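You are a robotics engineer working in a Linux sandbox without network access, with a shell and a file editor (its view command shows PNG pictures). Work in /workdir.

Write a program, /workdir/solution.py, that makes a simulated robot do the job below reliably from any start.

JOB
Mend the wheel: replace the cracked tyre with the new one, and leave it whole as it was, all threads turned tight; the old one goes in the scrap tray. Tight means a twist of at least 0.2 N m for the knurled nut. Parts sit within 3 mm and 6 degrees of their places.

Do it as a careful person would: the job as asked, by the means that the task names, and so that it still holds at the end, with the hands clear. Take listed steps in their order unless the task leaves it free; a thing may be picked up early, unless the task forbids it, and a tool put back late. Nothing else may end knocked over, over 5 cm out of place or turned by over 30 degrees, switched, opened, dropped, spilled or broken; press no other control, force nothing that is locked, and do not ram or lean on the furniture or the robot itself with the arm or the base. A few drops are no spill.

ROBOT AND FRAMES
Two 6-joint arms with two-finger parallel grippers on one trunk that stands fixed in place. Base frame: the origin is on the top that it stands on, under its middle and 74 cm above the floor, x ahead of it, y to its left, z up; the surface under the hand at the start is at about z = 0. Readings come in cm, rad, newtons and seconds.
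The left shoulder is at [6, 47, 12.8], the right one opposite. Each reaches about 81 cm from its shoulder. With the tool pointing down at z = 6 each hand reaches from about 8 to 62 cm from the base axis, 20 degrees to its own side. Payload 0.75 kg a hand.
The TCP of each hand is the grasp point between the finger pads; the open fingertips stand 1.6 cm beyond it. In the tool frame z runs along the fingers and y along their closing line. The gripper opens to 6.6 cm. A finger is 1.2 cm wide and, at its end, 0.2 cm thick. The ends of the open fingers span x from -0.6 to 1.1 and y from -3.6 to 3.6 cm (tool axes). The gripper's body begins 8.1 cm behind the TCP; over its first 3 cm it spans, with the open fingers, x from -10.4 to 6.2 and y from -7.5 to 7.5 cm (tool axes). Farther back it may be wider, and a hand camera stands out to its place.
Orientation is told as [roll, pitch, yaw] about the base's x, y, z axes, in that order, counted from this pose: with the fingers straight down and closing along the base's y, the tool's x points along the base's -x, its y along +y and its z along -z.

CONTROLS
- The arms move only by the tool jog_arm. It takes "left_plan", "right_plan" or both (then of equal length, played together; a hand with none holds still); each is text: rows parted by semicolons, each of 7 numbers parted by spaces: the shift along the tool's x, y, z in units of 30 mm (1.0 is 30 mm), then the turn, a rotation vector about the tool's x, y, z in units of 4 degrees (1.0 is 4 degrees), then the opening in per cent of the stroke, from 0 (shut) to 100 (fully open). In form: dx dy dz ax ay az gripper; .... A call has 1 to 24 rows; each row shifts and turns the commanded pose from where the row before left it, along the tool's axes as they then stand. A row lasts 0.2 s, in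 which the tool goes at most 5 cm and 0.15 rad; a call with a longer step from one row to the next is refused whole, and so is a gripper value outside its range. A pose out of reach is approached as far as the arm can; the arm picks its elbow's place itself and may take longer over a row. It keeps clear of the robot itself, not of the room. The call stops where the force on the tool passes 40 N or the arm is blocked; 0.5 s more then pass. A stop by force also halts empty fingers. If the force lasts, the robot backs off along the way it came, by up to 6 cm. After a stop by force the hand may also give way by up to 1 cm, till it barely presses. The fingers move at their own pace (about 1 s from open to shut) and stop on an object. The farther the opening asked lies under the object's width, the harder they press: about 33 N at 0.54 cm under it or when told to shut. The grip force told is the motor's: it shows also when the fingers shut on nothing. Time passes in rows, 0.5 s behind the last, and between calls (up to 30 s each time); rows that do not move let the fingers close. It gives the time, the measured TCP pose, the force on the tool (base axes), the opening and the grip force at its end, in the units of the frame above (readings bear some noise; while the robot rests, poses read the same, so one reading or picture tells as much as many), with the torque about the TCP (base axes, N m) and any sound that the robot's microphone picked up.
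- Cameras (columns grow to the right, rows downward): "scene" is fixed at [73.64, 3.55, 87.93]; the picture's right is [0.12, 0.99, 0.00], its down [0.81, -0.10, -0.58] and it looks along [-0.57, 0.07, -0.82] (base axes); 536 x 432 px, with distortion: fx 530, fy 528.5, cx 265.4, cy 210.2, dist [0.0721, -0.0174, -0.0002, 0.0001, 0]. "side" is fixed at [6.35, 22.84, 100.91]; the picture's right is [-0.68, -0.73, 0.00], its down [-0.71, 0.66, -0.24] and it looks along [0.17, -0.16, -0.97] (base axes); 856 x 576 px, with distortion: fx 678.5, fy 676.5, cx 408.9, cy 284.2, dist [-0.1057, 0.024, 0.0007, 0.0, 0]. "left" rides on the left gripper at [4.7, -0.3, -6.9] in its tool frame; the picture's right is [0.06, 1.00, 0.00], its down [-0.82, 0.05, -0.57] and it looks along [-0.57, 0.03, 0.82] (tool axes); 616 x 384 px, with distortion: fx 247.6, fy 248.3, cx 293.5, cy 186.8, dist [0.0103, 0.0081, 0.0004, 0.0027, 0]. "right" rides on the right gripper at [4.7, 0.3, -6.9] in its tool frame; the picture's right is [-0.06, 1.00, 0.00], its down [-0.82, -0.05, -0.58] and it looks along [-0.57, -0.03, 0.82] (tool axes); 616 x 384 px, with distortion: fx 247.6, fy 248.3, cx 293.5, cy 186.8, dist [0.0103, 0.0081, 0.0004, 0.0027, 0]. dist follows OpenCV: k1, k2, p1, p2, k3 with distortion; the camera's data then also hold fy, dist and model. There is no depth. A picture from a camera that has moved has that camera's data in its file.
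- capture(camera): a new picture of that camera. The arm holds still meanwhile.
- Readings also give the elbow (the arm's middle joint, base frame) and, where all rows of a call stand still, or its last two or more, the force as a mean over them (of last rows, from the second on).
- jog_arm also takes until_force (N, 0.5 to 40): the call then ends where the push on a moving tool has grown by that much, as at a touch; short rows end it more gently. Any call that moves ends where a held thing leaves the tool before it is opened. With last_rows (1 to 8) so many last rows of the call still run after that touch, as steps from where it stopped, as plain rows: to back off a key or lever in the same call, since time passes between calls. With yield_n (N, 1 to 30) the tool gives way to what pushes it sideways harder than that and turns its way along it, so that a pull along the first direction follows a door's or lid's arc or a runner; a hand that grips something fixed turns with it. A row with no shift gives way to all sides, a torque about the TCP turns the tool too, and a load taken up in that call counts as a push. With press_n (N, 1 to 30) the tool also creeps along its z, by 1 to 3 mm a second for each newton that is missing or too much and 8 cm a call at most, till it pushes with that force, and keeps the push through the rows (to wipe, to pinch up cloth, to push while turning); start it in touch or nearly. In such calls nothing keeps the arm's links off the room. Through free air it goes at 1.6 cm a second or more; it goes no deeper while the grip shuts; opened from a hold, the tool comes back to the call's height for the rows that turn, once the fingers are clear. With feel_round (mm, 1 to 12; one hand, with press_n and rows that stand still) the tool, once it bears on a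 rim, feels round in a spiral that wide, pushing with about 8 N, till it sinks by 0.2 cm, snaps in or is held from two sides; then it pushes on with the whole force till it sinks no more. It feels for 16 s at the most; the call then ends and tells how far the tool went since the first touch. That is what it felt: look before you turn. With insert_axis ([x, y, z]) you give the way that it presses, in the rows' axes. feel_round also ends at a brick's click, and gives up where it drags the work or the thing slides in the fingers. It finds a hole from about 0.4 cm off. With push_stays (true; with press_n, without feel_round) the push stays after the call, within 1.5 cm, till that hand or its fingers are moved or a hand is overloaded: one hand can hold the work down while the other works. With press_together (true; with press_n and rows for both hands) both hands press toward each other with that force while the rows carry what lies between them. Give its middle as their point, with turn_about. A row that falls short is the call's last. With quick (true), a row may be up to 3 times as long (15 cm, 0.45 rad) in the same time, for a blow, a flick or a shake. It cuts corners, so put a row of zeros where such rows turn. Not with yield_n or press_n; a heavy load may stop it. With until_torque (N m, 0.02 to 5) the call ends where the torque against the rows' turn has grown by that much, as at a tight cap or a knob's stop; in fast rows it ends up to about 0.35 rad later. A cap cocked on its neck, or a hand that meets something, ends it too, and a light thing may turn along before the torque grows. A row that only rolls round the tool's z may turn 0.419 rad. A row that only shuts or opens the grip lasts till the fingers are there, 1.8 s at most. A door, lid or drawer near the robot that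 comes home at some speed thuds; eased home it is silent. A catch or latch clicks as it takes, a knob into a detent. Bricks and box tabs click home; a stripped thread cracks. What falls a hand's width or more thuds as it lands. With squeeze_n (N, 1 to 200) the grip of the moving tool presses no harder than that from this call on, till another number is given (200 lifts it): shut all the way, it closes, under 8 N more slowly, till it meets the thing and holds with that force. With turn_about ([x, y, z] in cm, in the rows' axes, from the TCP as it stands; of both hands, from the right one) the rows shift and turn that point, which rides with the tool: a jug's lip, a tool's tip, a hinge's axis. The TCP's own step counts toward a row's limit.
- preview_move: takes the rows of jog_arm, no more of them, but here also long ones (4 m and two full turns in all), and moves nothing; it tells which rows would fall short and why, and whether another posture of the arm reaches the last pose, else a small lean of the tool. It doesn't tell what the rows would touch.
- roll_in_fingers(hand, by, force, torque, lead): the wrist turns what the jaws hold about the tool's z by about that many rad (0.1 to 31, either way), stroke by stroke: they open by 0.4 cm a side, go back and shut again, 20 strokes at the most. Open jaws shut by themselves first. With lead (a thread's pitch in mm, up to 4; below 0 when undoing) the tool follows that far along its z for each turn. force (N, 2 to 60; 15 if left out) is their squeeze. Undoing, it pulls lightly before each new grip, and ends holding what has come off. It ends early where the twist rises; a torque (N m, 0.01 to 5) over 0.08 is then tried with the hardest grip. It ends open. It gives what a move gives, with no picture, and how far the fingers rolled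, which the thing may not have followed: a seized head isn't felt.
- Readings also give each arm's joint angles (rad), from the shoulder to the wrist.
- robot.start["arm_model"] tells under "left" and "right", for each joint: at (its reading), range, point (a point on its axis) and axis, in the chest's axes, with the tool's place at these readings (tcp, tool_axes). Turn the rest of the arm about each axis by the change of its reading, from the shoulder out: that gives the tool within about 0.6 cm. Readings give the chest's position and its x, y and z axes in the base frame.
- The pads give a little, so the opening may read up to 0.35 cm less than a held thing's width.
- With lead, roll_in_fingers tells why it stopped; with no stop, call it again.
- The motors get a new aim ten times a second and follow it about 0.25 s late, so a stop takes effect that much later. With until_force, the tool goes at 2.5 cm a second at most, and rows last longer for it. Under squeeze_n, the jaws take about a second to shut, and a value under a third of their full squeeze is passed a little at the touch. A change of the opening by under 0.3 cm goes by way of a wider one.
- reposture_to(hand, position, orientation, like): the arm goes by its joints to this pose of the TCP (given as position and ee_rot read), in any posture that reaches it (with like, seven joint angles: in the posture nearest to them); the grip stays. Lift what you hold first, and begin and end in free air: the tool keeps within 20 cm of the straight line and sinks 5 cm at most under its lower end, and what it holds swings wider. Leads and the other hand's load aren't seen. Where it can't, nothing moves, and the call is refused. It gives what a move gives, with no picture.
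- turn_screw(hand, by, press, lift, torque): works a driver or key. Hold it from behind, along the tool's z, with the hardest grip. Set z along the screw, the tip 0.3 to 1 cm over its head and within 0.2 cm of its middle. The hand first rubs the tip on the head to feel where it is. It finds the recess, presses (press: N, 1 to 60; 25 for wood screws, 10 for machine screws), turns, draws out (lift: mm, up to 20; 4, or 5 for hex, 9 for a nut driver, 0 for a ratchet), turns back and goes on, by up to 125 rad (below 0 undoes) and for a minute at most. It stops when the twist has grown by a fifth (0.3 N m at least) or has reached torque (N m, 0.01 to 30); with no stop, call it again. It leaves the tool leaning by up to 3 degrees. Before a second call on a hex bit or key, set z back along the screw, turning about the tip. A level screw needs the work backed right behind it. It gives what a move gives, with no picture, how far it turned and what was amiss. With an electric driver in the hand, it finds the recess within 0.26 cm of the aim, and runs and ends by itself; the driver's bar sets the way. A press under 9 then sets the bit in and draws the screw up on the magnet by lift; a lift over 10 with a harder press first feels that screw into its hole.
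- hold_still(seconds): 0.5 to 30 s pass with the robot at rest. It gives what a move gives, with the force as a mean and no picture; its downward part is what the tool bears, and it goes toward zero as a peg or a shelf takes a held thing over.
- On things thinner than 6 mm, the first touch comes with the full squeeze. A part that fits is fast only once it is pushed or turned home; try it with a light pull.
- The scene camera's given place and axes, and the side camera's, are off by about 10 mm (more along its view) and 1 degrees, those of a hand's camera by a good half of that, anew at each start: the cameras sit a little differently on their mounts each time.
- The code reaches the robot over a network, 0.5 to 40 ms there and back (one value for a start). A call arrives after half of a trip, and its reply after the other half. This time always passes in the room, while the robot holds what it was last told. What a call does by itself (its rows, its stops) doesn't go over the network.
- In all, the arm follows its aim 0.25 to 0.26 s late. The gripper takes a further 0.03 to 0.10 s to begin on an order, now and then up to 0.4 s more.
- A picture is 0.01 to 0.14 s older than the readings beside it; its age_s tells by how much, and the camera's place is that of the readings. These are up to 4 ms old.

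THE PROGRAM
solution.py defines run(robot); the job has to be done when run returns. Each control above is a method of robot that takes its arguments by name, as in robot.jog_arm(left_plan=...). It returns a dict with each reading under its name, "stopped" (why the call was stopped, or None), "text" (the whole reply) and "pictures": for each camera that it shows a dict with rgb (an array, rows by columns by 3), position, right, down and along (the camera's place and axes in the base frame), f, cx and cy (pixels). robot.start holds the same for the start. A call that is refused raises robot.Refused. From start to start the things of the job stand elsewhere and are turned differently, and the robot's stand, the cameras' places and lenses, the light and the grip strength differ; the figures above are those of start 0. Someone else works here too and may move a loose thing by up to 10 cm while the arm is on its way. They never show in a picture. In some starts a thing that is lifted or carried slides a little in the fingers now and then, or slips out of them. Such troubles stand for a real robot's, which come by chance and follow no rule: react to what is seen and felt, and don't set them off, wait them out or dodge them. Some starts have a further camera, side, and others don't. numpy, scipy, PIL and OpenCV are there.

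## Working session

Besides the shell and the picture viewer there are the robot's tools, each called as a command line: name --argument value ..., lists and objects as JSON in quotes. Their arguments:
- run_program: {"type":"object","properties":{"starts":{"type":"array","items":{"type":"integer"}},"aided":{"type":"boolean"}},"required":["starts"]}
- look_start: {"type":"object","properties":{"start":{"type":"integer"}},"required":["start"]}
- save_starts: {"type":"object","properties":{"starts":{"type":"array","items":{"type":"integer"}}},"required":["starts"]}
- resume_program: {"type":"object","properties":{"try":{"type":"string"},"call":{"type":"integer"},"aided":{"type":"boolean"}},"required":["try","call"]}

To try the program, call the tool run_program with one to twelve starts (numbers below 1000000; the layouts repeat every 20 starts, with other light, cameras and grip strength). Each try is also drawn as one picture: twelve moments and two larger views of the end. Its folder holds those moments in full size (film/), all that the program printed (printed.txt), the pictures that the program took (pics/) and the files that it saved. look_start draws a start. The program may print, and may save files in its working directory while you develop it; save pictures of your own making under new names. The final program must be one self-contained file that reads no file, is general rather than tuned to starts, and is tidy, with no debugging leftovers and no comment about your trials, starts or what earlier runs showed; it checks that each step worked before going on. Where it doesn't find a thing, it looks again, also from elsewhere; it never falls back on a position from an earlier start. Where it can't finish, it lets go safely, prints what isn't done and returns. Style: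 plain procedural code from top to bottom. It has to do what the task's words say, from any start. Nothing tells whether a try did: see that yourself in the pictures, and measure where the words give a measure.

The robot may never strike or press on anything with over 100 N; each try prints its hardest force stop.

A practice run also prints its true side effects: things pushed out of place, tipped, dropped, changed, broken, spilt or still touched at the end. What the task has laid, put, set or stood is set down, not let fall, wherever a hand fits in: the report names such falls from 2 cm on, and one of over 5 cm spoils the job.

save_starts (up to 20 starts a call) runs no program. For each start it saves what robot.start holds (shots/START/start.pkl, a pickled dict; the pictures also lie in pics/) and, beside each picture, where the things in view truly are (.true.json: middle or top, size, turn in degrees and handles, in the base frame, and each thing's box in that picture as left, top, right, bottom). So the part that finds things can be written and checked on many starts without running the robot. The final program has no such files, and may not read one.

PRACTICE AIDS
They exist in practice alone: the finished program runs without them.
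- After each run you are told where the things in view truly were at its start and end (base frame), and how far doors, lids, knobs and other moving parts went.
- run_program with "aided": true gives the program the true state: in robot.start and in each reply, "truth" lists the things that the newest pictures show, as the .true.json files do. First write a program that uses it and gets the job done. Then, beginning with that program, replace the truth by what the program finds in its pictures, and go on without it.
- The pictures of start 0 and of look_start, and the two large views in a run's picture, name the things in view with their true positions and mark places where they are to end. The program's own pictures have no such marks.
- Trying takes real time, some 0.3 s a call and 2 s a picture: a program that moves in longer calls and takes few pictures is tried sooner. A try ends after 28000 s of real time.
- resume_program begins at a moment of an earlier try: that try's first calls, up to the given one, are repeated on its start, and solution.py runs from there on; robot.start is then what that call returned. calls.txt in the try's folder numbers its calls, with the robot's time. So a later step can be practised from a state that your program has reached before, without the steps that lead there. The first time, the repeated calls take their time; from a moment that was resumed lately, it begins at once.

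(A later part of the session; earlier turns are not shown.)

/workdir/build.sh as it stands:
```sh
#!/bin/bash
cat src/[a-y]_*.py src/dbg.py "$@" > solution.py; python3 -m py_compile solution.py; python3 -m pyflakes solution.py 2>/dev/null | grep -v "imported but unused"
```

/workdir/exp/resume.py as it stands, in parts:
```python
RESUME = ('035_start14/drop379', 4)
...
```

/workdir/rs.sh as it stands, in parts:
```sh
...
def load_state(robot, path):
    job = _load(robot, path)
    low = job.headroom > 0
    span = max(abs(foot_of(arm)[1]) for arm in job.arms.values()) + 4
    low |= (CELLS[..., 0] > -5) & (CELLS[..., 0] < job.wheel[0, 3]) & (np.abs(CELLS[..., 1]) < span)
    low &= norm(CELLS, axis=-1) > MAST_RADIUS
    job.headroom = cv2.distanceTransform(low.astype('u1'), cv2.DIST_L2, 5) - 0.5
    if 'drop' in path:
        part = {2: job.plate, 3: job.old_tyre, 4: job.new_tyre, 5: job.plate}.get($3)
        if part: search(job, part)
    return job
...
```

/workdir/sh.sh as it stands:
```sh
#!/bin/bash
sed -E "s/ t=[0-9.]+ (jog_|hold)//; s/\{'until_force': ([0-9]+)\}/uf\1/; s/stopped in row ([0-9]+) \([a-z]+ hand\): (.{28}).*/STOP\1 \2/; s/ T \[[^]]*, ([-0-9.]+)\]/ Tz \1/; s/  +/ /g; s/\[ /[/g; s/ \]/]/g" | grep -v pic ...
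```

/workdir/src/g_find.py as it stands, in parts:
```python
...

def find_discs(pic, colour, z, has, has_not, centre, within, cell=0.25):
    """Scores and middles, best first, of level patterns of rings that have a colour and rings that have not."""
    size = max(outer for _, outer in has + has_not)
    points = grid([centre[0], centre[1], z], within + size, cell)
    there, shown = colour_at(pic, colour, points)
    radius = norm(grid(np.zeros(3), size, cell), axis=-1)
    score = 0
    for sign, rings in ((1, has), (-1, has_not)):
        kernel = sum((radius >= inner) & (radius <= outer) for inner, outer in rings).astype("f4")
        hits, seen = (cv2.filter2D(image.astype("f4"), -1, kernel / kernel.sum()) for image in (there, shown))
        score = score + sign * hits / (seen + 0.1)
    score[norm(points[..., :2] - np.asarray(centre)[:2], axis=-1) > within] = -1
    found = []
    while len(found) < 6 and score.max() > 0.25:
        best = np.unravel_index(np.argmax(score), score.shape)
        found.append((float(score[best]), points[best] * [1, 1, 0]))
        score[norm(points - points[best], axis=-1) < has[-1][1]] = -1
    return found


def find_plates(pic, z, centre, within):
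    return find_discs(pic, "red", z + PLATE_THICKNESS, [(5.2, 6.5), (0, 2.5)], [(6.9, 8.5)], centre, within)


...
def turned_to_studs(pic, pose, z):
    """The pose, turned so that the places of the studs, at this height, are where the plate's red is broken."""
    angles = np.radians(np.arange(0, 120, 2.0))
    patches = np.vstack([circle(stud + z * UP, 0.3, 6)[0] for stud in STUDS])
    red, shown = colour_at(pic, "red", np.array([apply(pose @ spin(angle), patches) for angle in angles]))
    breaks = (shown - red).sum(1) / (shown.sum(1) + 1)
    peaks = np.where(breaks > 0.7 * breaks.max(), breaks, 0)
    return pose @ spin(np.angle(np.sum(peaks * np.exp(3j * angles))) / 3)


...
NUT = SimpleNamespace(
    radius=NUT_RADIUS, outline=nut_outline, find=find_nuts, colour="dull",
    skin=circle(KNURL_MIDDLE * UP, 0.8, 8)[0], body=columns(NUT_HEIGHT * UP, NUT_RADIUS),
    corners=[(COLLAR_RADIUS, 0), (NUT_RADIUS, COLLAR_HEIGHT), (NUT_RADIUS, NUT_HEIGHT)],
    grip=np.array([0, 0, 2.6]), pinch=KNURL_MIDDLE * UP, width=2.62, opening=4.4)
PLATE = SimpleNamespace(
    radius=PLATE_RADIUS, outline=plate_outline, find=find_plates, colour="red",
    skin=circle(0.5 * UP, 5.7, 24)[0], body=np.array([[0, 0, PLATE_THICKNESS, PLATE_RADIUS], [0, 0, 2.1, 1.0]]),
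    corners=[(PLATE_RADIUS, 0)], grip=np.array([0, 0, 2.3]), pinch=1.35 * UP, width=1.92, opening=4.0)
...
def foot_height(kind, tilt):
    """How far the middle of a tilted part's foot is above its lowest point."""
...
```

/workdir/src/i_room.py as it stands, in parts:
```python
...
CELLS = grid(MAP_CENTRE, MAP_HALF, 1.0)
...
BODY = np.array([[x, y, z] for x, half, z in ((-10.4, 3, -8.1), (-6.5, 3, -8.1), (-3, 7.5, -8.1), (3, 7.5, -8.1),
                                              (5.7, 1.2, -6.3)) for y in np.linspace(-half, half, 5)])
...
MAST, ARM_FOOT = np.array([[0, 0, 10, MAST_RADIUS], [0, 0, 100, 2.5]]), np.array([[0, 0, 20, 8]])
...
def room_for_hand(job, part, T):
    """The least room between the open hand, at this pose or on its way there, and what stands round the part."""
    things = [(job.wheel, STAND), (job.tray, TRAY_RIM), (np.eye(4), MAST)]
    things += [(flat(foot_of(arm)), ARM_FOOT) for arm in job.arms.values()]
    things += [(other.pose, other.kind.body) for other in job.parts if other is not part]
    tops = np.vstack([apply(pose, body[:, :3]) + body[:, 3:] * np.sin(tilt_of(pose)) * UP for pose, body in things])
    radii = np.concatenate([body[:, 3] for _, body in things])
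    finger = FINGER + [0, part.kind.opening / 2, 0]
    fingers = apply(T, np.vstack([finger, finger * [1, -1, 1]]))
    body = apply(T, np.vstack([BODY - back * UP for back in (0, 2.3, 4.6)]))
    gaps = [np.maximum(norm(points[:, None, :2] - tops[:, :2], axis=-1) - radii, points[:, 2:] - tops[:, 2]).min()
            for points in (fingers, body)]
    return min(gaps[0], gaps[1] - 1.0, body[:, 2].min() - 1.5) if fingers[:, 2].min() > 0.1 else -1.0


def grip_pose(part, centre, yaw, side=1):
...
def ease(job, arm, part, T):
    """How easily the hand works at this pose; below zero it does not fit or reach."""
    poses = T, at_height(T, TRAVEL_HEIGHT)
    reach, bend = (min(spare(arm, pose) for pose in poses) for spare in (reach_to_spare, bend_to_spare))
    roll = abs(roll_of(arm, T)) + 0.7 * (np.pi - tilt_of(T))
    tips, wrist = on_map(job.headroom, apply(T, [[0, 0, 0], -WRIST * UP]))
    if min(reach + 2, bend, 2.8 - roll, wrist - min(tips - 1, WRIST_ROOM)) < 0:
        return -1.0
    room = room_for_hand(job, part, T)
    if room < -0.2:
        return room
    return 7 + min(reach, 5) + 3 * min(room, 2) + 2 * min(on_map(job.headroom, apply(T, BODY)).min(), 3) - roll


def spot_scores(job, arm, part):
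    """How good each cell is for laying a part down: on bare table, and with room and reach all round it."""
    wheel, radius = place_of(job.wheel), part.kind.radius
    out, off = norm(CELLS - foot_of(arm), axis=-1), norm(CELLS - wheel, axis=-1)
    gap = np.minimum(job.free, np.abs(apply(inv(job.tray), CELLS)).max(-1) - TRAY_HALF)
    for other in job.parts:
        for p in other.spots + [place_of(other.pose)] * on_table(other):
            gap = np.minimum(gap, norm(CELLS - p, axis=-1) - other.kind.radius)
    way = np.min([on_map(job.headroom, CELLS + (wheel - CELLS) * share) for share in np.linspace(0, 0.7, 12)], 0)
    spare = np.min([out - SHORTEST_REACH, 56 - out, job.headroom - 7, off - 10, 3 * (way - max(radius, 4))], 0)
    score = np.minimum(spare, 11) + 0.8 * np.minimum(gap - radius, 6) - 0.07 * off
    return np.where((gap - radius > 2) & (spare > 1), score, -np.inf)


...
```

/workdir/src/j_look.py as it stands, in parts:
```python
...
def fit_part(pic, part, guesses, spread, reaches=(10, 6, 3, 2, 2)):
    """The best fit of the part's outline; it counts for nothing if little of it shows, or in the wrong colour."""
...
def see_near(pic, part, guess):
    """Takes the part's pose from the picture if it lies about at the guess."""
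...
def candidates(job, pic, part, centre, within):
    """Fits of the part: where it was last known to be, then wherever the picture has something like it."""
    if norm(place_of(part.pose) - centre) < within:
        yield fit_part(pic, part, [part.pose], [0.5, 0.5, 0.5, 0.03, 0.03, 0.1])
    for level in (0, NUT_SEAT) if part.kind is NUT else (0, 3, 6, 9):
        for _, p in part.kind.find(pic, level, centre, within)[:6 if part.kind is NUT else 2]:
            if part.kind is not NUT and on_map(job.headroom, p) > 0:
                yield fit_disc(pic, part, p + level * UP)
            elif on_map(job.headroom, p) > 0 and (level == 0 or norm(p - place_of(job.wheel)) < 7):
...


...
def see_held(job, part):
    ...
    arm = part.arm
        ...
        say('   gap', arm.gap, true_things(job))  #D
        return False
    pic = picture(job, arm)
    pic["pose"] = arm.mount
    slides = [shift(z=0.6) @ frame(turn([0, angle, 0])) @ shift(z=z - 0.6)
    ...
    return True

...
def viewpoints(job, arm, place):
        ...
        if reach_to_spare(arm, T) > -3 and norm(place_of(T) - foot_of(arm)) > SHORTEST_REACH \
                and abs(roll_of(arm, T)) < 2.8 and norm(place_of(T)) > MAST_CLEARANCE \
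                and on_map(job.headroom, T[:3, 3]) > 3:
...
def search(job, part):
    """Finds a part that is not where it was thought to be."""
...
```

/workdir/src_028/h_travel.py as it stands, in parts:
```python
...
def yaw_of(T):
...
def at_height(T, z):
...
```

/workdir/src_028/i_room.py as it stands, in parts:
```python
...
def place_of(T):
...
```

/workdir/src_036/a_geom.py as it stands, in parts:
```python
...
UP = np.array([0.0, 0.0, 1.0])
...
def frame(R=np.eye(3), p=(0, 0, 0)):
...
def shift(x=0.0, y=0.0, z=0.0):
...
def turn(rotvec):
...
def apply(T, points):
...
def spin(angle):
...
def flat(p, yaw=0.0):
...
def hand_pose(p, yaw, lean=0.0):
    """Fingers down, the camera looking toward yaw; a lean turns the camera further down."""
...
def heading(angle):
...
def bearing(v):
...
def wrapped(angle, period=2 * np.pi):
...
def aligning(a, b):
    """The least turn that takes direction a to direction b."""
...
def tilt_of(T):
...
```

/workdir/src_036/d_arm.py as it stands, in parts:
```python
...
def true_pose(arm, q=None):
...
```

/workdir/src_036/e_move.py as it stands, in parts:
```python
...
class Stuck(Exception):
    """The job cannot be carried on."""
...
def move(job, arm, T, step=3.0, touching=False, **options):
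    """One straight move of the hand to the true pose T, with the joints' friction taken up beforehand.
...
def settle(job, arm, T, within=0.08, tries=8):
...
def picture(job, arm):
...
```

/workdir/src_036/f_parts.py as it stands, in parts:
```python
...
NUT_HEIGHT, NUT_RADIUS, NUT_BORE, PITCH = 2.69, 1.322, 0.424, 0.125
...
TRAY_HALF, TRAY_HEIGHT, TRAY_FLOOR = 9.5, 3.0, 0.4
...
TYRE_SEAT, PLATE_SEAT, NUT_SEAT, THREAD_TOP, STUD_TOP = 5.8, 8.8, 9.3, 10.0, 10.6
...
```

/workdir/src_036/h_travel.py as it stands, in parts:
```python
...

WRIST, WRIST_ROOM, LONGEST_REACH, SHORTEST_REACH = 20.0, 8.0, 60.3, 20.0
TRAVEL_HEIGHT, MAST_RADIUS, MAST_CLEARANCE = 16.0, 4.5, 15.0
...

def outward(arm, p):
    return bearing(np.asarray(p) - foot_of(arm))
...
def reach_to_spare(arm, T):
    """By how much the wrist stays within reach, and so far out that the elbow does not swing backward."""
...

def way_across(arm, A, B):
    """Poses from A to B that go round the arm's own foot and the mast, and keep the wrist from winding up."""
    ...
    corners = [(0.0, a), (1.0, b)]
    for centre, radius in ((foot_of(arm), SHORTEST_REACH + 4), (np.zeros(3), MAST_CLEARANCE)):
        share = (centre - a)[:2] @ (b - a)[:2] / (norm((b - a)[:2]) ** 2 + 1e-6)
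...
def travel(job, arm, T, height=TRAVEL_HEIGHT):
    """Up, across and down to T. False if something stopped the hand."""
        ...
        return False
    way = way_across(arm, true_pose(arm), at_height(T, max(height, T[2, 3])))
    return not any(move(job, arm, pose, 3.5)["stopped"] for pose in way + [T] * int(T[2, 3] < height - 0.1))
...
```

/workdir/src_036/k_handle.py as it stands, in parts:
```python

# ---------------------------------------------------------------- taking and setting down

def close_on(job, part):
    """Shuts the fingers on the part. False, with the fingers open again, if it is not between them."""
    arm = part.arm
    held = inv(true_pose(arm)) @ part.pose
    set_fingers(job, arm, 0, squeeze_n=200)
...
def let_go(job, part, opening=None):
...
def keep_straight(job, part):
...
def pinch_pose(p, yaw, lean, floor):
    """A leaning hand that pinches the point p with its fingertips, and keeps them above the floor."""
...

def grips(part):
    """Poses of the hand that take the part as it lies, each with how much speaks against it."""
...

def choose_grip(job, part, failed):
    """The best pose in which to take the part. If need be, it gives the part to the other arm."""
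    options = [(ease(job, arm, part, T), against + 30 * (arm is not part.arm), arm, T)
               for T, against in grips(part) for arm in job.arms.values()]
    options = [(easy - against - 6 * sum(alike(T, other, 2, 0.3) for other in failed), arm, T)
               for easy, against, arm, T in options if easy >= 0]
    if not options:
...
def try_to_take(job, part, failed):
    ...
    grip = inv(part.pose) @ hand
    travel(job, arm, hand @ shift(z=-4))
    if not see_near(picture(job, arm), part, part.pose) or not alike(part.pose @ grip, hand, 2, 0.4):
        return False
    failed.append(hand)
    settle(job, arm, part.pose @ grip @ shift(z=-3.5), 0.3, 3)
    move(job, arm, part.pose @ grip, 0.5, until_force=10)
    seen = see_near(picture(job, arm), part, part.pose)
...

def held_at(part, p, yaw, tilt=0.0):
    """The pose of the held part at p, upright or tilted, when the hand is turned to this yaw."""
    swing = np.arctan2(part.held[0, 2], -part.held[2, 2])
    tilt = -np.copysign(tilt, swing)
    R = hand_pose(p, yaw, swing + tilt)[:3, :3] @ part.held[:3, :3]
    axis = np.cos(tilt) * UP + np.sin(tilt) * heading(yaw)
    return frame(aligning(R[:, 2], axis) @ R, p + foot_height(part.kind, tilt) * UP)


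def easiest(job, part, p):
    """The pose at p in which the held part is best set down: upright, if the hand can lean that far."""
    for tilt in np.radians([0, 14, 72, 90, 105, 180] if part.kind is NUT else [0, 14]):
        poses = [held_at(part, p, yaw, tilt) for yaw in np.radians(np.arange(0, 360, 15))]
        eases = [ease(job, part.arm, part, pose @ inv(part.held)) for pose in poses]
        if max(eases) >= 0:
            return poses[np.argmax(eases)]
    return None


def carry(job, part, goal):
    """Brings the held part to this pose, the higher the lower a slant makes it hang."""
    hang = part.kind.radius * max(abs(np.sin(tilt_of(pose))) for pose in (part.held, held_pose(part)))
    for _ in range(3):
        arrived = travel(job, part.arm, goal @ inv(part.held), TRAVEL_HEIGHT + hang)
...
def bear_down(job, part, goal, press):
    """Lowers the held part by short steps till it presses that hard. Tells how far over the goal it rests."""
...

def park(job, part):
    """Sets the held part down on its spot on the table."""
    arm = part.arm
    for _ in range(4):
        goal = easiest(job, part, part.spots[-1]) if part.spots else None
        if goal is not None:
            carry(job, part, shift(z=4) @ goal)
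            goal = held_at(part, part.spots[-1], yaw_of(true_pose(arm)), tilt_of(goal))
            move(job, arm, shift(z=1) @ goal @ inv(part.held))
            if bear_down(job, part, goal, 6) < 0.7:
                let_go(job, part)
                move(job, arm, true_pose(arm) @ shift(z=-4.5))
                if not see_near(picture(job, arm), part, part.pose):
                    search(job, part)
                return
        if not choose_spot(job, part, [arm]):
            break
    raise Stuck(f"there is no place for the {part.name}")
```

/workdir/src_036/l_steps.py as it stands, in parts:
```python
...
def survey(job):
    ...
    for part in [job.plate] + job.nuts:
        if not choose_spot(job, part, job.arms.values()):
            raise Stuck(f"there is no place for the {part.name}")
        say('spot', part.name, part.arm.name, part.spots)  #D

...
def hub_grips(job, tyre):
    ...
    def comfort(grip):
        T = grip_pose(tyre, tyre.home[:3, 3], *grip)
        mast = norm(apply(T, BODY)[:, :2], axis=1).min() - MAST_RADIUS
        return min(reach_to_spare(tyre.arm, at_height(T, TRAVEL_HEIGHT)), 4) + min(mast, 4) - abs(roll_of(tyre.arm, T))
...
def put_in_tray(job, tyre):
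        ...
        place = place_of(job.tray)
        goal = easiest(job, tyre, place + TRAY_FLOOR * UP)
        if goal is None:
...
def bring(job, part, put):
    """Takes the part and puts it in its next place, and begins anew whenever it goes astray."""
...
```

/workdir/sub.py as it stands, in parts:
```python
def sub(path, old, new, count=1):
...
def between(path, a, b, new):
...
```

```bash
cd /workdir && python3 - <<'EOF'
from sub import *
# peaks
sub('g_find.py', '''def find_discs(''', '''def peaks(score, points, least, apart, count):
    """Up to so many of the highest scores, with their places on the table, best first and well apart."""
    found = []
    while len(found) < count and score.max() > least:
        best = np.unravel_index(np.argmax(score), score.shape)
        found.append((float(score[best]), points[best] * [1, 1, 0]))
        score = np.where(norm(points - points[best], axis=-1) < apart, least, score)
    return found


def find_discs(''')
between('g_find.py', "    found = []\n    while len(found) < 6 and", "\n\ndef find_plates", "    return peaks(score, points, 0.25, has[-1][1], 6)\n")
sub('g_find.py', '''    peaks = np.where(breaks > 0.7 * breaks.max(), breaks, 0)
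    return pose @ spin(np.angle(np.sum(peaks * np.exp(3j * angles))) / 3)''', '''    weights = np.where(breaks > 0.7 * breaks.max(), breaks, 0)
    return pose @ spin(np.angle(np.sum(weights * np.exp(3j * angles))) / 3)''')
# the mast's place
sub('h_travel.py', "WRIST, WRIST_ROOM, LONGEST_REACH, SHORTEST_REACH = 20.0, 8.0,", "WRIST, WRIST_ROOM, LONGEST_REACH, SHORTEST_REACH = 20.0, 6.0,")
sub('h_travel.py', '''def outward(arm, p):''', '''def mast_of(job):
    return np.mean([arm.errors[6:9] * [1, 1, 0] for arm in job.arms.values()], 0)


def outward(arm, p):''')
sub('h_travel.py', "def way_across(arm, A, B):", "def way_across(job, arm, A, B):")
sub('h_travel.py', "(np.zeros(3), MAST_CLEARANCE)", "(mast_of(job), MAST_CLEARANCE)")
sub('h_travel.py', "way_across(arm, true_pose(arm)", "way_across(job, arm, true_pose(arm)")
sub('i_room.py', "low &= norm(CELLS, axis=-1) > MAST_RADIUS", "low &= norm(CELLS - mast_of(job), axis=-1) > MAST_RADIUS")
sub('i_room.py', "(np.eye(4), MAST)]", "(flat(mast_of(job)), MAST)]")
sub('j_look.py', "norm(place_of(T)) > MAST_CLEARANCE", "norm(place_of(T) - mast_of(job)) > MAST_CLEARANCE")
sub('l_steps.py', "mast = norm(apply(T, BODY)[:, :2], axis=1).min() - MAST_RADIUS", "mast = norm((apply(T, BODY) - mast_of(job))[:, :2], axis=1).min() - MAST_RADIUS")
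# graded ease
sub('i_room.py', "if fingers[:, 2].min() > 0.1 else -1.0", "if fingers[:, 2].min() > 0.1 else -np.inf")
sub('i_room.py', '''"""How easily the hand works at this pose; below zero it does not fit or reach."""''', '''"""How easily the hand works at this pose. Below zero it is short of room, by a hundred for each centimetre."""''')
sub('i_room.py', '''WRIST_ROOM)) < 0:
        return -1.0''', '''WRIST_ROOM)) < 0:
        return -np.inf''')
sub('i_room.py', "        return room\n", "        return 100 * room\n")
sub('k_handle.py', "for easy, against, arm, T in options if easy >= 0]", "for easy, against, arm, T in options if easy > -120]")
# spots
between('i_room.py', "def spot_scores(", "    wheel, radius =", '''def free_spots(job, arm, part):
    """Scores and places, best first, for laying a part down: on bare table, and with room and reach all round."""
''')
between('i_room.py', "    return np.where((gap - radius > 2)", None, '''    return peaks(np.where((gap - radius > 2) & (spare > 1), score, -np.inf), CELLS, -np.inf, 7, 12)


def choose_spot(job, part):
    """Gives the part the arm that is to take it off the wheel, and a place where that arm can lay it down."""
    options = []
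    for arm in job.arms.values():
        spare = reach_to_spare(arm, hand_pose(place_of(part.home) + TRAVEL_HEIGHT * UP, 0))
        options += [(score + min(spare, 5), arm, p) for score, p in free_spots(job, arm, part) if spare > -2]
    if not options:
        raise Stuck(f"there is no place for the {part.name}")
    _, part.arm, spot = max(options, key=lambda option: option[0])
    part.spots.append(spot)
''')
sub('l_steps.py', '''        if not choose_spot(job, part, job.arms.values()):
            raise Stuck(f"there is no place for the {part.name}")
''', '''        choose_spot(job, part)
''')
between('k_handle.py', "def held_at(", "def carry(", '''def held_at(part, p, yaw, tilt=0.0):
    """The pose of the held part at p, upright or tilted, when the hand is turned to this yaw."""
    if abs(part.held[1, 2]) > 0.7:
        R = hand_pose(p, yaw)[:3, :3] @ part.held[:3, :3]
        return frame(R, p + foot_height(part.kind, tilt_of(R)) * UP)
    swing = np.arctan2(part.held[0, 2], -part.held[2, 2])
    tilt = -np.copysign(tilt, swing)
    R = hand_pose(p, yaw, swing + tilt)[:3, :3] @ part.held[:3, :3]
    axis = np.cos(tilt) * UP + np.sin(tilt) * heading(yaw)
    return frame(aligning(R[:, 2], axis) @ R, p + foot_height(part.kind, tilt) * UP)


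def easiest(job, part, places):
    """The best pose for setting the held part down: upright if the hand can lean that far, and at the first place."""
    for tilt in np.radians([0, 14, 72, 90, 105, 180] if part.kind is NUT else [0, 14]):
        poses = [held_at(part, p, yaw, tilt) for p in places for yaw in TURNS]
        eases = np.array([ease(job, part.arm, part, pose @ inv(part.held)) for pose in poses])
        if np.any(eases >= 0):
            return poses[np.argmax(eases + 10 * (eases >= 0) * (np.arange(len(poses)) < len(TURNS)))]
    return None


''')
sub('l_steps.py', "easiest(job, tyre, place + TRAY_FLOOR * UP)", "easiest(job, tyre, [place + TRAY_FLOOR * UP])")
between('k_handle.py', "def park(", None, '''def park(job, part):
    """Sets the held part down on its spot on the table, or on another one if that does not serve."""
    arm, own = part.arm, part.spots[-1:]
    for _ in range(4):
        goal = easiest(job, part, own + [p for _, p in free_spots(job, arm, part)])
        if goal is None:
            break
        own, spot = [], place_of(goal)
        part.spots.append(spot)
        carry(job, part, shift(z=4) @ goal)
        goal = held_at(part, spot, yaw_of(true_pose(arm)), tilt_of(goal))
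        move(job, arm, shift(z=1) @ goal @ inv(part.held))
        if bear_down(job, part, goal, 6) < 0.7:
            let_go(job, part)
            move(job, arm, true_pose(arm) @ shift(z=-4.5))
            if tilt_of(goal) < 0.3:
                part.pose = flat(place_of(part.pose), bearing(part.pose[:3, 0]))
            if not see_near(picture(job, arm), part, part.pose):
                search(job, part)
            return
    raise Stuck(f"there is no place for the {part.name}")
''')
between('k_handle.py', "def grips(", "def choose_grip(", '''def upright_grips(part):
    """Poses of the hand that take the part from its upper side, each with how much speaks against it."""
    kind, options = part.kind, []
    lying = frame(aligning(UP, part.pose[:3, 2]), part.pose[:3, 3])
    for angle in TURNS if tilt_of(part.pose) < (1 if kind is NUT else 1.5) else []:
        yaw = bearing(part.pose[:3, 0]) + part.grip_yaw + angle
        for side in (1, -1) if kind.grip[1] else (1,):
            against = 2 * abs(wrapped(angle)) * (kind is PLATE) + 4 * (side != part.grip_side)
            options.append((lying @ grip_pose(part, np.zeros(3), yaw, side), against))
            pinch = turn(yaw * UP) @ (kind.pinch * [1, side, 1])
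            options += [(lying @ pinch_pose(pinch, yaw, lean, kind.grip[2] - 1.6), 10 + 15 * abs(lean))
                        for lean in LEANS[1:] if kind is not NUT]
    return options


def nut_grips(nut):
    """More such poses for a nut, however it lies: by its knurl, or by its two ends where only that leaves room."""
    axis, tilt, options = nut.pose[:3, 2], tilt_of(nut.pose), []
    floor, on_side = nut.pose[2, 3] - foot_height(NUT, tilt) + 0.3, np.sin(tilt) > 0.5
    for angle in TURNS[::6] if on_side else TURNS:
        by_ends = on_side and abs(np.sin(angle)) > 0.5
        pinch = apply(nut.pose, NUT_HEIGHT / 2 * UP if by_ends else NUT.pinch)
        for T in (pinch_pose(pinch, bearing(axis) + angle, lean, floor) for lean in LEANS):
            options.append((T, 3 + 25 * np.arccos(np.clip(-T[:3, 2] @ axis, -1, 1)) + 20 * by_ends))
    return options


''')
sub('k_handle.py', '''    options = [(ease(job, arm, part, T), against + 30 * (arm is not part.arm), arm, T)
               for T, against in grips(part) for arm in job.arms.values()]''', '''    grips = upright_grips(part) + (nut_grips(part) if part.kind is NUT else [])
    options = [(ease(job, arm, part, T), against + 30 * (arm is not part.arm), arm, T)
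               for T, against in grips for arm in job.arms.values()]''')
sub('k_handle.py', '''taking and setting down

''', '''taking and setting down

TURNS, LEANS = np.radians(np.arange(0, 360, 15)), np.radians([0, 20, 35, -20, -35, -45])


''')
sub('k_handle.py', '''    travel(job, arm, hand @ shift(z=-4))
''', '''    failed.append(hand)
    travel(job, arm, hand @ shift(z=-4))
''')
sub('k_handle.py', '''        return False
    failed.append(hand)
    settle(''', '''        return False
    settle(''')
sub('j_look.py', '''    """Fits of the part: where it was last known to be, then wherever the picture has something like it."""
    if norm(place_of(part.pose) - centre) < within:
        yield fit_part(pic, part, [part.pose], [0.5, 0.5, 0.5, 0.03, 0.03, 0.1])
''', '''    """Fits of the part: where it was last known to be, on the studs, and wherever the picture has its like."""
    for pose in [part.pose] + [at_height(nut.home, THREAD_TOP) for nut in job.nuts if part.kind is NUT]:
        if norm(place_of(pose) - centre) < within:
            yield fit_part(pic, part, [pose], [0.5, 0.5, 0.5, 0.03, 0.03, 0.1])
''')
EOF
sed -i 's/low &= norm(CELLS, axis=-1)/low \&= norm(CELLS - mast_of(job), axis=-1)/; s/part = {2: job.plate.*/part = {2: job.plate, 3: job.old_tyre, 4: job.new_tyre, 5: job.plate}.get($3) or min(job.nuts, key=lambda n: norm(n.pose[:3, 3] - true_pose(job.working)[:3, 3]))/' rs.sh
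cat >> rs.sh <<'EOF'
EOF
cat > exp/one.py <<'EOF'
def one_nut(job):
    nut = min(job.nuts, key=lambda n: norm(n.pose[:3, 3] - true_pose(job.working)[:3, 3]) + 99 * n.fitted) if not hasattr(job, 'lost') else job.lost
    bring(job, nut, park)
    def straight(job, nut):
        keep_straight(job, nut); park(job, nut)
    bring(job, nut, straight)
STEPS = [('one nut', one_nut)] * 7
STEPS = STEPS[:RESUME[1] + 1]
EOF
sed -i 's/if part: search(job, part)/job.lost = part; search(job, part)/' rs.sh; ./rs.sh 044_start26 drop116 1 7 exp/one.py
```

```text
STATE drop116 after call 116
```

resume_program --try "044_start26" --call 116 --aided true

```text
start 26: the program ran to its end; ended at 479 s after 169 calls; force stops 0; side effects: none; picture: runs/045_start26/film.png
truly, at the start (base frame, cm): new tyre middle [25.6, -27.2, 1.5], turned -141.0 degrees; clamp plate middle [26.5, -4.5, 9.9], turned -90.0 degrees; knurled nut middle [30.5, -4.5, 10.7], turned -90.0 degrees; knurled nut middle [24.5, -1.0, 10.7], turned -90.0 degrees; knurled nut middle [24.5, -8.0, 10.7], turned -90.0 degrees; cracked tyre middle [26.5, -4.5, 7.3], turned -90.0 degrees; scrap top [29.0, 23.5, 0.4], turned -90.0 degrees; scrap tray middle [29.0, 23.5, 1.5], turned -90.0 degrees; leaflet middle [56.0, -10.0, 13.3], turned -87.0 degrees
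truly, at the end (base frame, cm): new tyre middle [25.6, -27.2, 1.5], turned -141.0 degrees; clamp plate middle [26.5, -4.5, 9.9], turned -90.0 degrees; knurled nut middle [11.9, -17.6, 1.3], turned 90.0 degrees; knurled nut middle [47.1, 29.4, 1.4], turned 132.0 degrees; knurled nut middle [24.5, -8.0, 10.7], turned -90.0 degrees; cracked tyre middle [26.6, -4.6, 7.3], turned -90.0 degrees; scrap top [29.0, 23.5, 0.4], turned -90.0 degrees; scrap tray middle [29.0, 23.5, 1.5], turned -90.0 degrees; leaflet middle [56.0, -10.0, 13.3], turned -87.0 degrees
Stopped: the nut could not be picked up. Not done: one nut.
```

```bash
cd /workdir && ./rs.sh 044_start25 drop64 1 7 exp/one.py
```

```text
STATE drop64 after call 64
```

resume_program --try "044_start25" --call 64 --aided true

```text
start 25: the program ran to its end; ended at 161 s after 31 calls; force stops 0; side effects: none; picture: runs/046_start25/film.png
truly, at the start (base frame, cm): new tyre middle [14.5, -28.4, 1.5], turned 23.0 degrees; clamp plate middle [16.5, -4.5, 9.9], turned -90.0 degrees; knurled nut middle [20.5, -4.5, 10.7], turned -90.0 degrees; knurled nut middle [14.5, -1.0, 10.7], turned -90.0 degrees; knurled nut middle [14.5, -8.0, 10.7], turned -90.0 degrees; cracked tyre middle [16.5, -4.5, 7.3], turned -90.0 degrees; scrap top [19.0, 23.5, 0.4], turned -90.0 degrees; leaflet middle [44.1, 0.0, 13.3], turned -83.0 degrees; scrap tray middle [19.0, 23.5, 1.5], turned -90.0 degrees
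truly, at the end (base frame, cm): new tyre middle [14.5, -28.4, 1.5], turned 23.0 degrees; clamp plate middle [16.5, -4.5, 9.9], turned -90.0 degrees; knurled nut middle [20.5, -4.5, 10.7], turned -90.0 degrees; knurled nut middle [31.0, -4.6, 1.4], turned 29.0 degrees; knurled nut middle [14.5, -8.0, 10.7], turned -90.0 degrees; cracked tyre middle [16.5, -4.5, 7.3], turned -90.0 degrees; scrap top [19.0, 23.7, 0.4], turned -90.0 degrees; scrap tray middle [19.0, 23.7, 1.5], turned -90.0 degrees; leaflet middle [44.1, 0.0, 13.3], turned -83.0 degrees
Stopped: the nut lies where no hand can take it. Not done: one nut.
```

```bash
cd /workdir && ./rs.sh 044_start31 drop69 1 7 exp/one.py
```

```text
STATE drop69 after call 69
```

resume_program --try "044_start31" --call 69 --aided true

```text
start 31: the program ran to its end; ended at 382 s after 190 calls; force stops 0; side effects: none; picture: runs/047_start31/film.png
truly, at the start (base frame, cm): new tyre middle [14.1, -28.4, 1.5], turned -77.0 degrees; clamp plate middle [16.5, -4.5, 9.9], turned -90.0 degrees; knurled nut middle [20.5, -4.5, 10.7], turned -90.0 degrees; knurled nut middle [14.5, -1.0, 10.7], turned -90.0 degrees; knurled nut middle [14.5, -8.0, 10.7], turned -90.0 degrees; cracked tyre middle [16.5, -4.5, 7.3], turned -90.0 degrees; scrap top [19.0, 23.5, 0.4], turned -90.0 degrees; leaflet middle [42.3, 0.5, 13.3], turned -95.0 degrees; scrap tray middle [19.0, 23.5, 1.5], turned -90.0 degrees
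truly, at the end (base frame, cm): new tyre middle [14.1, -28.4, 1.5], turned -77.0 degrees; clamp plate middle [16.5, -4.5, 9.9], turned -90.0 degrees; knurled nut middle [20.5, -4.5, 10.7], turned -90.0 degrees; knurled nut middle [35.7, 41.3, 1.4], turned -152.0 degrees; knurled nut middle [14.5, -8.0, 10.7], turned -90.0 degrees; cracked tyre middle [16.5, -4.5, 7.3], turned -90.0 degrees; scrap top [19.0, 23.5, 0.4], turned -90.0 degrees; scrap tray middle [19.0, 23.5, 1.5], turned -90.0 degrees; leaflet middle [42.3, 0.5, 13.3], turned -95.0 degrees
The wheel is mended.
```

```bash
cd /workdir && for r in 045_start26 046_start25 047_start31; do echo "== $r"; grep -E "found|grip |see nut|held|NOTE|ASTRAY|SEARCH|STUCK|stopped|squeeze" runs/$r/dbg.txt | ./sh.sh 125 | sed -E "s/\[\('.*//" | head -48; done
```

```text
== 045_start26
 SEARCH nut 
 found nut 105 0.84 [20.16 -6.29 0.82] tilt 72.5
 grip right [19.37 -5.24 2.17] yaw 25 lean 35 -77.1
 found nut 112 0.92 [20.21 -6.24 0.84] tilt 72.8
 grip right [19.64 -5.09 2.18] yaw 25 lean 20 -80.6
 see nut 51 0.51 [20.25 -6.33 0.69] tilt 73.3
 grip right [19.64 -5.09 2.18] yaw 25 lean 20 -86.6
 found nut 112 0.92 [20.21 -6.24 0.87] tilt 73.4
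 grip right [19.64 -5.08 2.21] yaw 25 lean 20 -84.3
 see nut 51 0.51 [20.21 -6.35 0.76] tilt 73.4
 grip right [19.08 -3.84 2.23] yaw 115 lean 20 -90.1
 found nut 83 0.82 [20.35 -6.17 0.88] tilt 74.0
 grip right [19.76 -5.03 2.2] yaw 26 lean 20 -91.7
 see nut 52 0.53 [20.22 -6.34 0.76] tilt 74.0
 grip right [19.76 -5.03 2.2] yaw 26 lean 20 -97.7
 found nut 109 0.89 [20.24 -6.22 0.86] tilt 74.1
 grip right [19.12 -3.81 2.19] yaw 115 lean 20 -94.5
 see nut 80 0.82 [20.28 -6.3 0.86] tilt 74.3
#148 r [18.24 -2.84 4.4] yaw 115.1 lean [8.6 -18.] F [-0.6 -4.6 -1.3] Tz 0.0 gap 4.39 0.0 uf10 STOP6 the force on the tool ch
 see nut 80 0.83 [20.31 -6.27 0.85] tilt 74.7
 grip right [19.14 -3.88 2.16] yaw 116 lean 20 -101.9
 found nut 80 0.78 [20.33 -6.2 0.84] tilt 75.1
 grip right [19.74 -5.05 2.14] yaw 26 lean 20 -104.1
 see nut 52 0.52 [20.18 -6.36 0.81] tilt 74.9
 grip right [19.07 -5.36 1.75] yaw -154 lean 35 -105.6
 found nut 84 0.69 [20.26 -6.18 0.81] tilt 74.7
 grip right [19.14 -3.77 2.12] yaw 115 lean 20 -105.0
 see nut 88 0.90 [20.29 -6.28 0.86] tilt 75.0
#168 r [18.09 -3.1 4.14] yaw 115.8 lean [8.6 -18.2] F [0. -5.2 -0.7] Tz 0.01 gap 4.4 0.0 uf10 STOP6 the force on the tool cha
 see nut 78 0.81 [20.32 -6.27 0.86] tilt 75.2
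 grip right [19.07 -5.43 1.77] yaw -154 lean 35 -103.3
 found nut 81 0.66 [20.27 -6.16 0.84] tilt 74.6
 grip right [19.2 -5.22 1.94] yaw -156 lean 20 -104.8
 see nut 76 0.77 [20.33 -6.3 0.87] tilt 74.7
 see nut 72 0.71 [20.35 -6.32 0.89] tilt 74.8
#182 r [19.32 -5.32 1.9] yaw -154.8 lean [17.9 8.1] F [-1.1 -1.8 0.5] Tz -0.04 gap 2.71 32.9 {'squeeze_n': 200} 
 held nut 29 0.50 [0.02 -0.08 -0.04 -3.09 0.3 -1.55] tilt 78.5
 held nut 35 0.57 [-0.11 -0.13 0. -0.81 -8.58 -0.31] tilt 77.2
 held nut 39 0.64 [-0.01 0.02 -0.01 -1.16 0.03 -0.52] tilt 78.3
 see nut 68 0.68 [13.19 -18.13 0.95] tilt 78.1
 grip right [15.3 -18.38 2.34] yaw 173 lean 20 -8.9
 SEARCH nut 
 found nut 86 0.85 [13.08 -18.13 1.06] tilt 77.4
 grip right [15.19 -18.35 2.48] yaw 174 lean 20 -8.3
 SEARCH nut 
 found nut 90 0.89 [13.08 -18.15 1.12] tilt 76.8
 grip right [15.19 -18.35 2.56] yaw 175 lean 20 -8.1
 SEARCH nut 
== 046_start25
 SEARCH nut 
 found nut 108 0.98 [31.88 -4.47 2.58] tilt 179.5
 grip left [32.14 -4.63 1.78] yaw -36 lean 0 -75.8
 found nut 80 0.85 [32.09 -4.16 2.55] tilt 179.4
 grip left [32.37 -4.29 1.75] yaw -30 lean 0 -75.0
 see nut 73 0.72 [32.06 -4.1 2.62] tilt 179.9
#75 l [32.31 -4.34 5.46] yaw -29.9 lean [-0.7 -0.7] F [-1.3 1. -0.5] Tz -0.02 gap 4.37 0.1 uf10 STOP3 the force on the tool c
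 see nut 83 0.84 [32. -4.1 2.75] tilt 179.6
 grip left [32.27 -3.96 1.95] yaw 30 lean 0 -76.0
 found nut 82 0.91 [32.04 -4.15 2.59] tilt 179.3
 grip left [32.35 -4.21 1.78] yaw -8 lean 0 -76.6
 see nut 74 0.75 [31.98 -4.11 2.72] tilt 179.4
#85 l [32.36 -4.25 5.05] yaw -8.5 lean [-0. 0.1] F [3.6 -9. -0.1] Tz -0.02 gap 4.37 0.1 uf10 STOP2 the force on the tool chan
 see nut 74 0.73 [31.99 -4.11 2.76] tilt 179.4
 grip left [32.28 -4. 1.96] yaw 23 lean 0 -76.9
 found nut 85 0.96 [32.07 -4.11 2.47] tilt 179.2
STUCK the nut lies where no hand can take it 
== 047_start31
 SEARCH nut 
#106 l [16.68 27.22 19.8] yaw -27.8 lean [0.5 0.8] F [-1.5 0. -0.6] Tz -0.02 gap 6.56 0.0 the left upper arm leant on somethi
 found nut 83 0.68 [21.05 15.03 1.46] tilt 90.3
 grip left [19.31 16.33 2.4] yaw -37 lean 20 -16.9
 found nut 108 0.87 [21.1 15.08 2.26] tilt 89.6
 grip left [19.36 16.38 3.22] yaw -37 lean 20 -15.3
 see nut 97 0.85 [21.03 15.18 2.09] tilt 90.7
 see nut 82 0.80 [21.08 15.11 1.9] tilt 91.0
#124 l [19.5 16.49 2.69] yaw -37.2 lean [17.2 -13.] F [-0.5 -1.4 5.6] Tz 0.08 gap 2.56 33.2 {'squeeze_n': 200} 
 held nut 61 0.87 [-0.05 0.1 0.03 -0.24 0.22 -0.43] tilt 69.0
 held nut 68 0.96 [-0.06 0. 0.12 0.07 0.1 0.12] tilt 68.9
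 see nut 57 0.50 [31.79 40.86 0.84] tilt 72.1
 SEARCH nut 
 found nut 108 0.88 [31.66 40.99 1.32] tilt 90.0
 grip left [29.55 41.51 2.27] yaw -14 lean 20 -14.5
 found nut 109 0.88 [31.62 40.94 1.42] tilt 90.0
 grip left [29.51 41.47 2.37] yaw -14 lean 20 -14.5
 see nut 112 0.99 [31.59 40.98 1.5] tilt 90.7
 see nut 94 0.91 [31.58 41.03 1.53] tilt 90.9
#151 l [29.47 41.62 2.48] yaw -14.3 lean [19.8 -4.9] F [3. -0.8 -1.2] Tz 0.04 gap 2.53 32.5 {'squeeze_n': 200} 
 held nut 59 0.84 [0. 0.09 0.01 -0.07 -0.11 -0.13] tilt 70.1
 NOTE askew nut 70.06080398575845
 held nut 69 0.97 [-0.02 -0.02 0.03 0.29 -0.06 0.54] tilt 70.1
 see nut 53 0.47 [31.91 40.94 0.88] tilt 71.7
 SEARCH nut 
 found nut 103 0.84 [31.8 41.05 1.33] tilt 89.9
 ASTRAY nut 
 SEARCH nut 
 found nut 109 0.89 [31.78 41. 1.4] tilt 90.1
 grip left [29.67 41.54 2.34] yaw -14 lean 20 -14.4
 found nut 114 0.92 [31.79 41.02 1.44] tilt 89.8
 grip left [29.68 41.56 2.4] yaw -14 lean 20 -14.2
 see nut 108 0.96 [31.7 41.11 1.51] tilt 90.8
 see nut 87 0.84 [31.69 41.12 1.54] tilt 91.0
#182 l [29.61 41.82 2.34] yaw -14.8 lean [19.9 -5.2] F [-2.3 1.1 8.] Tz -0.02 gap 2.53 33.0 {'squeeze_n': 200} 
 held nut 59 0.86 [-0.09 -0.03 -0.02 0.41 -0.11 0.78] tilt 70.1
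 NOTE askew nut 70.12389047316006
 held nut 66 0.96 [-0. -0. 0.01 0.01 0.01 0.03] tilt 70.1
 see nut 105 0.92 [32.07 40.85 1.03] tilt 74.1
 ASTRAY nut 
 SEARCH nut 
 found nut 116 0.98 [32.13 40.84 1.07] tilt 74.6
 grip left [30.1 41.39 2.59] yaw -15 lean 20 -7.2
 found nut 116 0.98 [32.12 40.82 1.08] tilt 75.1
 grip left [30.09 41.38 2.58] yaw -15 lean 20 -7.4
 see nut 95 0.93 [32.11 40.9 1.02] tilt 75.6
 see nut 77 0.86 [32.12 40.91 0.99] tilt 75.3
#210 l [29.97 41.37 2.3] yaw -15.2 lean [19.5 -5.4] F [-1.3 -0.1 8.6] Tz 0.01 gap 2.51 32.7 {'squeeze_n': 200} 
```

```bash
cd /workdir && ls && wc -l src/* && cat build.sh rs.sh && cat exp/one.py exp/cfg.py exp/slip.py
```

```text
__pycache__
a1.py
a2.py
a3.py
a4.py
a5.py
a6.py
a7.py
build.sh
ev.sh
exp
final.py
final_037.py
g0.npy
g1.npy
mont.py
mounts.pkl
ov.py
pics
rs.sh
runs
sh.sh
shots
solution.py
src
src_028
src_035
src_036
start0
sub.py
t1.py
t10.py
t11.py
t12.py
t13.py
t14.py
t15.py
t16.py
t17.py
t18.py
t19.py
t2.py
t3.py
t4.py
t5.py
t6.py
t7.py
t8.py
t9.py
tt.py
v
vis0.py
    5 src/A_head.txt
  102 src/a_geom.py
  175 src/b_pic.py
   49 src/c_fingers.py
   90 src/d_arm.py
   56 src/dbg.py
  122 src/e_move.py
   62 src/f_parts.py
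  117 src/g_find.py
  100 src/h_travel.py
   97 src/i_room.py
  212 src/j_look.py
  223 src/k_handle.py
  411 src/l_steps.py
 1821 total
#!/bin/bash
cat src/[a-y]_*.py src/dbg.py "$@" > solution.py; python3 -m py_compile solution.py; python3 -m pyflakes solution.py 2>/dev/null | grep -v "imported but unused"
#!/bin/bash
# rs.sh TRY STATE STEP [last step] [extra files]
cat > exp/resume.py <<EOT
RESUME = ('$1/$2', $3)
STEPS = STEPS[:${4:-7}]
_load = load_state
def load_state(robot, path):
    job = _load(robot, path)
    low = job.headroom > 0
    span = max(abs(foot_of(arm)[1]) for arm in job.arms.values()) + 4
    low |= (CELLS[..., 0] > -5) & (CELLS[..., 0] < job.wheel[0, 3]) & (np.abs(CELLS[..., 1]) < span)
    low &= norm(CELLS - mast_of(job), axis=-1) > MAST_RADIUS
    job.headroom = cv2.distanceTransform(low.astype('u1'), cv2.DIST_L2, 5) - 0.5
    if 'drop' in path:
        part = {2: job.plate, 3: job.old_tyre, 4: job.new_tyre, 5: job.plate}.get($3) or min(job.nuts, key=lambda n: norm(n.pose[:3, 3] - true_pose(job.working)[:3, 3]))
        job.lost = part; search(job, part)
    return job
EOT
./build.sh exp/resume.py "${@:5}"; grep "STATE $2 " runs/$1/dbg.txt
def one_nut(job):
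    nut = min(job.nuts, key=lambda n: norm(n.pose[:3, 3] - true_pose(job.working)[:3, 3]) + 99 * n.fitted) if not hasattr(job, 'lost') else job.lost
    bring(job, nut, park)
    def straight(job, nut):
        keep_straight(job, nut); park(job, nut)
    bring(job, nut, straight)
STEPS = [('one nut', one_nut)] * 7
STEPS = STEPS[:RESUME[1] + 1]
SEED, MOST = 'b', 6
RATE = {'nut': 0.015, 'plate': 0.035, 'new tyre': 0.05, 'cracked tyre': 0.05}
import random
_play = play
SL = SimpleNamespace(rng=None, count=0)
def play(job, arm, rows, **options):
    if SL.rng is None: SL.rng = random.Random(str(job.robot.start['left_position']) + SEED)
    held = [p for p in job.parts if p.held is not None and p.arm is arm]
    if held and arm.opening == 0 and not options and len(rows) > 4 and SL.count < MOST and SL.rng.random() < RATE.get(held[0].name, 0) * (len(rows) - 3):
        SL.count += 1
        k = SL.rng.randrange(1, len(rows) - 2)
        rows = [r.copy() for r in rows[:k + 2]]
        for r in rows[k:]: r[6] = (held[0].kind.width + 1.5) / 6.6 * 100
        _play(job, arm, rows)
        reply = _play(job, arm, still_rows(arm))
        reply['stopped'] = 'test drop'
        say('   TESTDROP', held[0].name, held_pose(held[0])[:3, 3], [t for t in true_things(job) if t[0][:5] in {'nut': 'knurl', 'plate': 'clamp', 'new tyre': 'new t', 'cracked tyre': 'crack'}[held[0].name]])
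        return reply
    return _play(job, arm, rows, **options)
```

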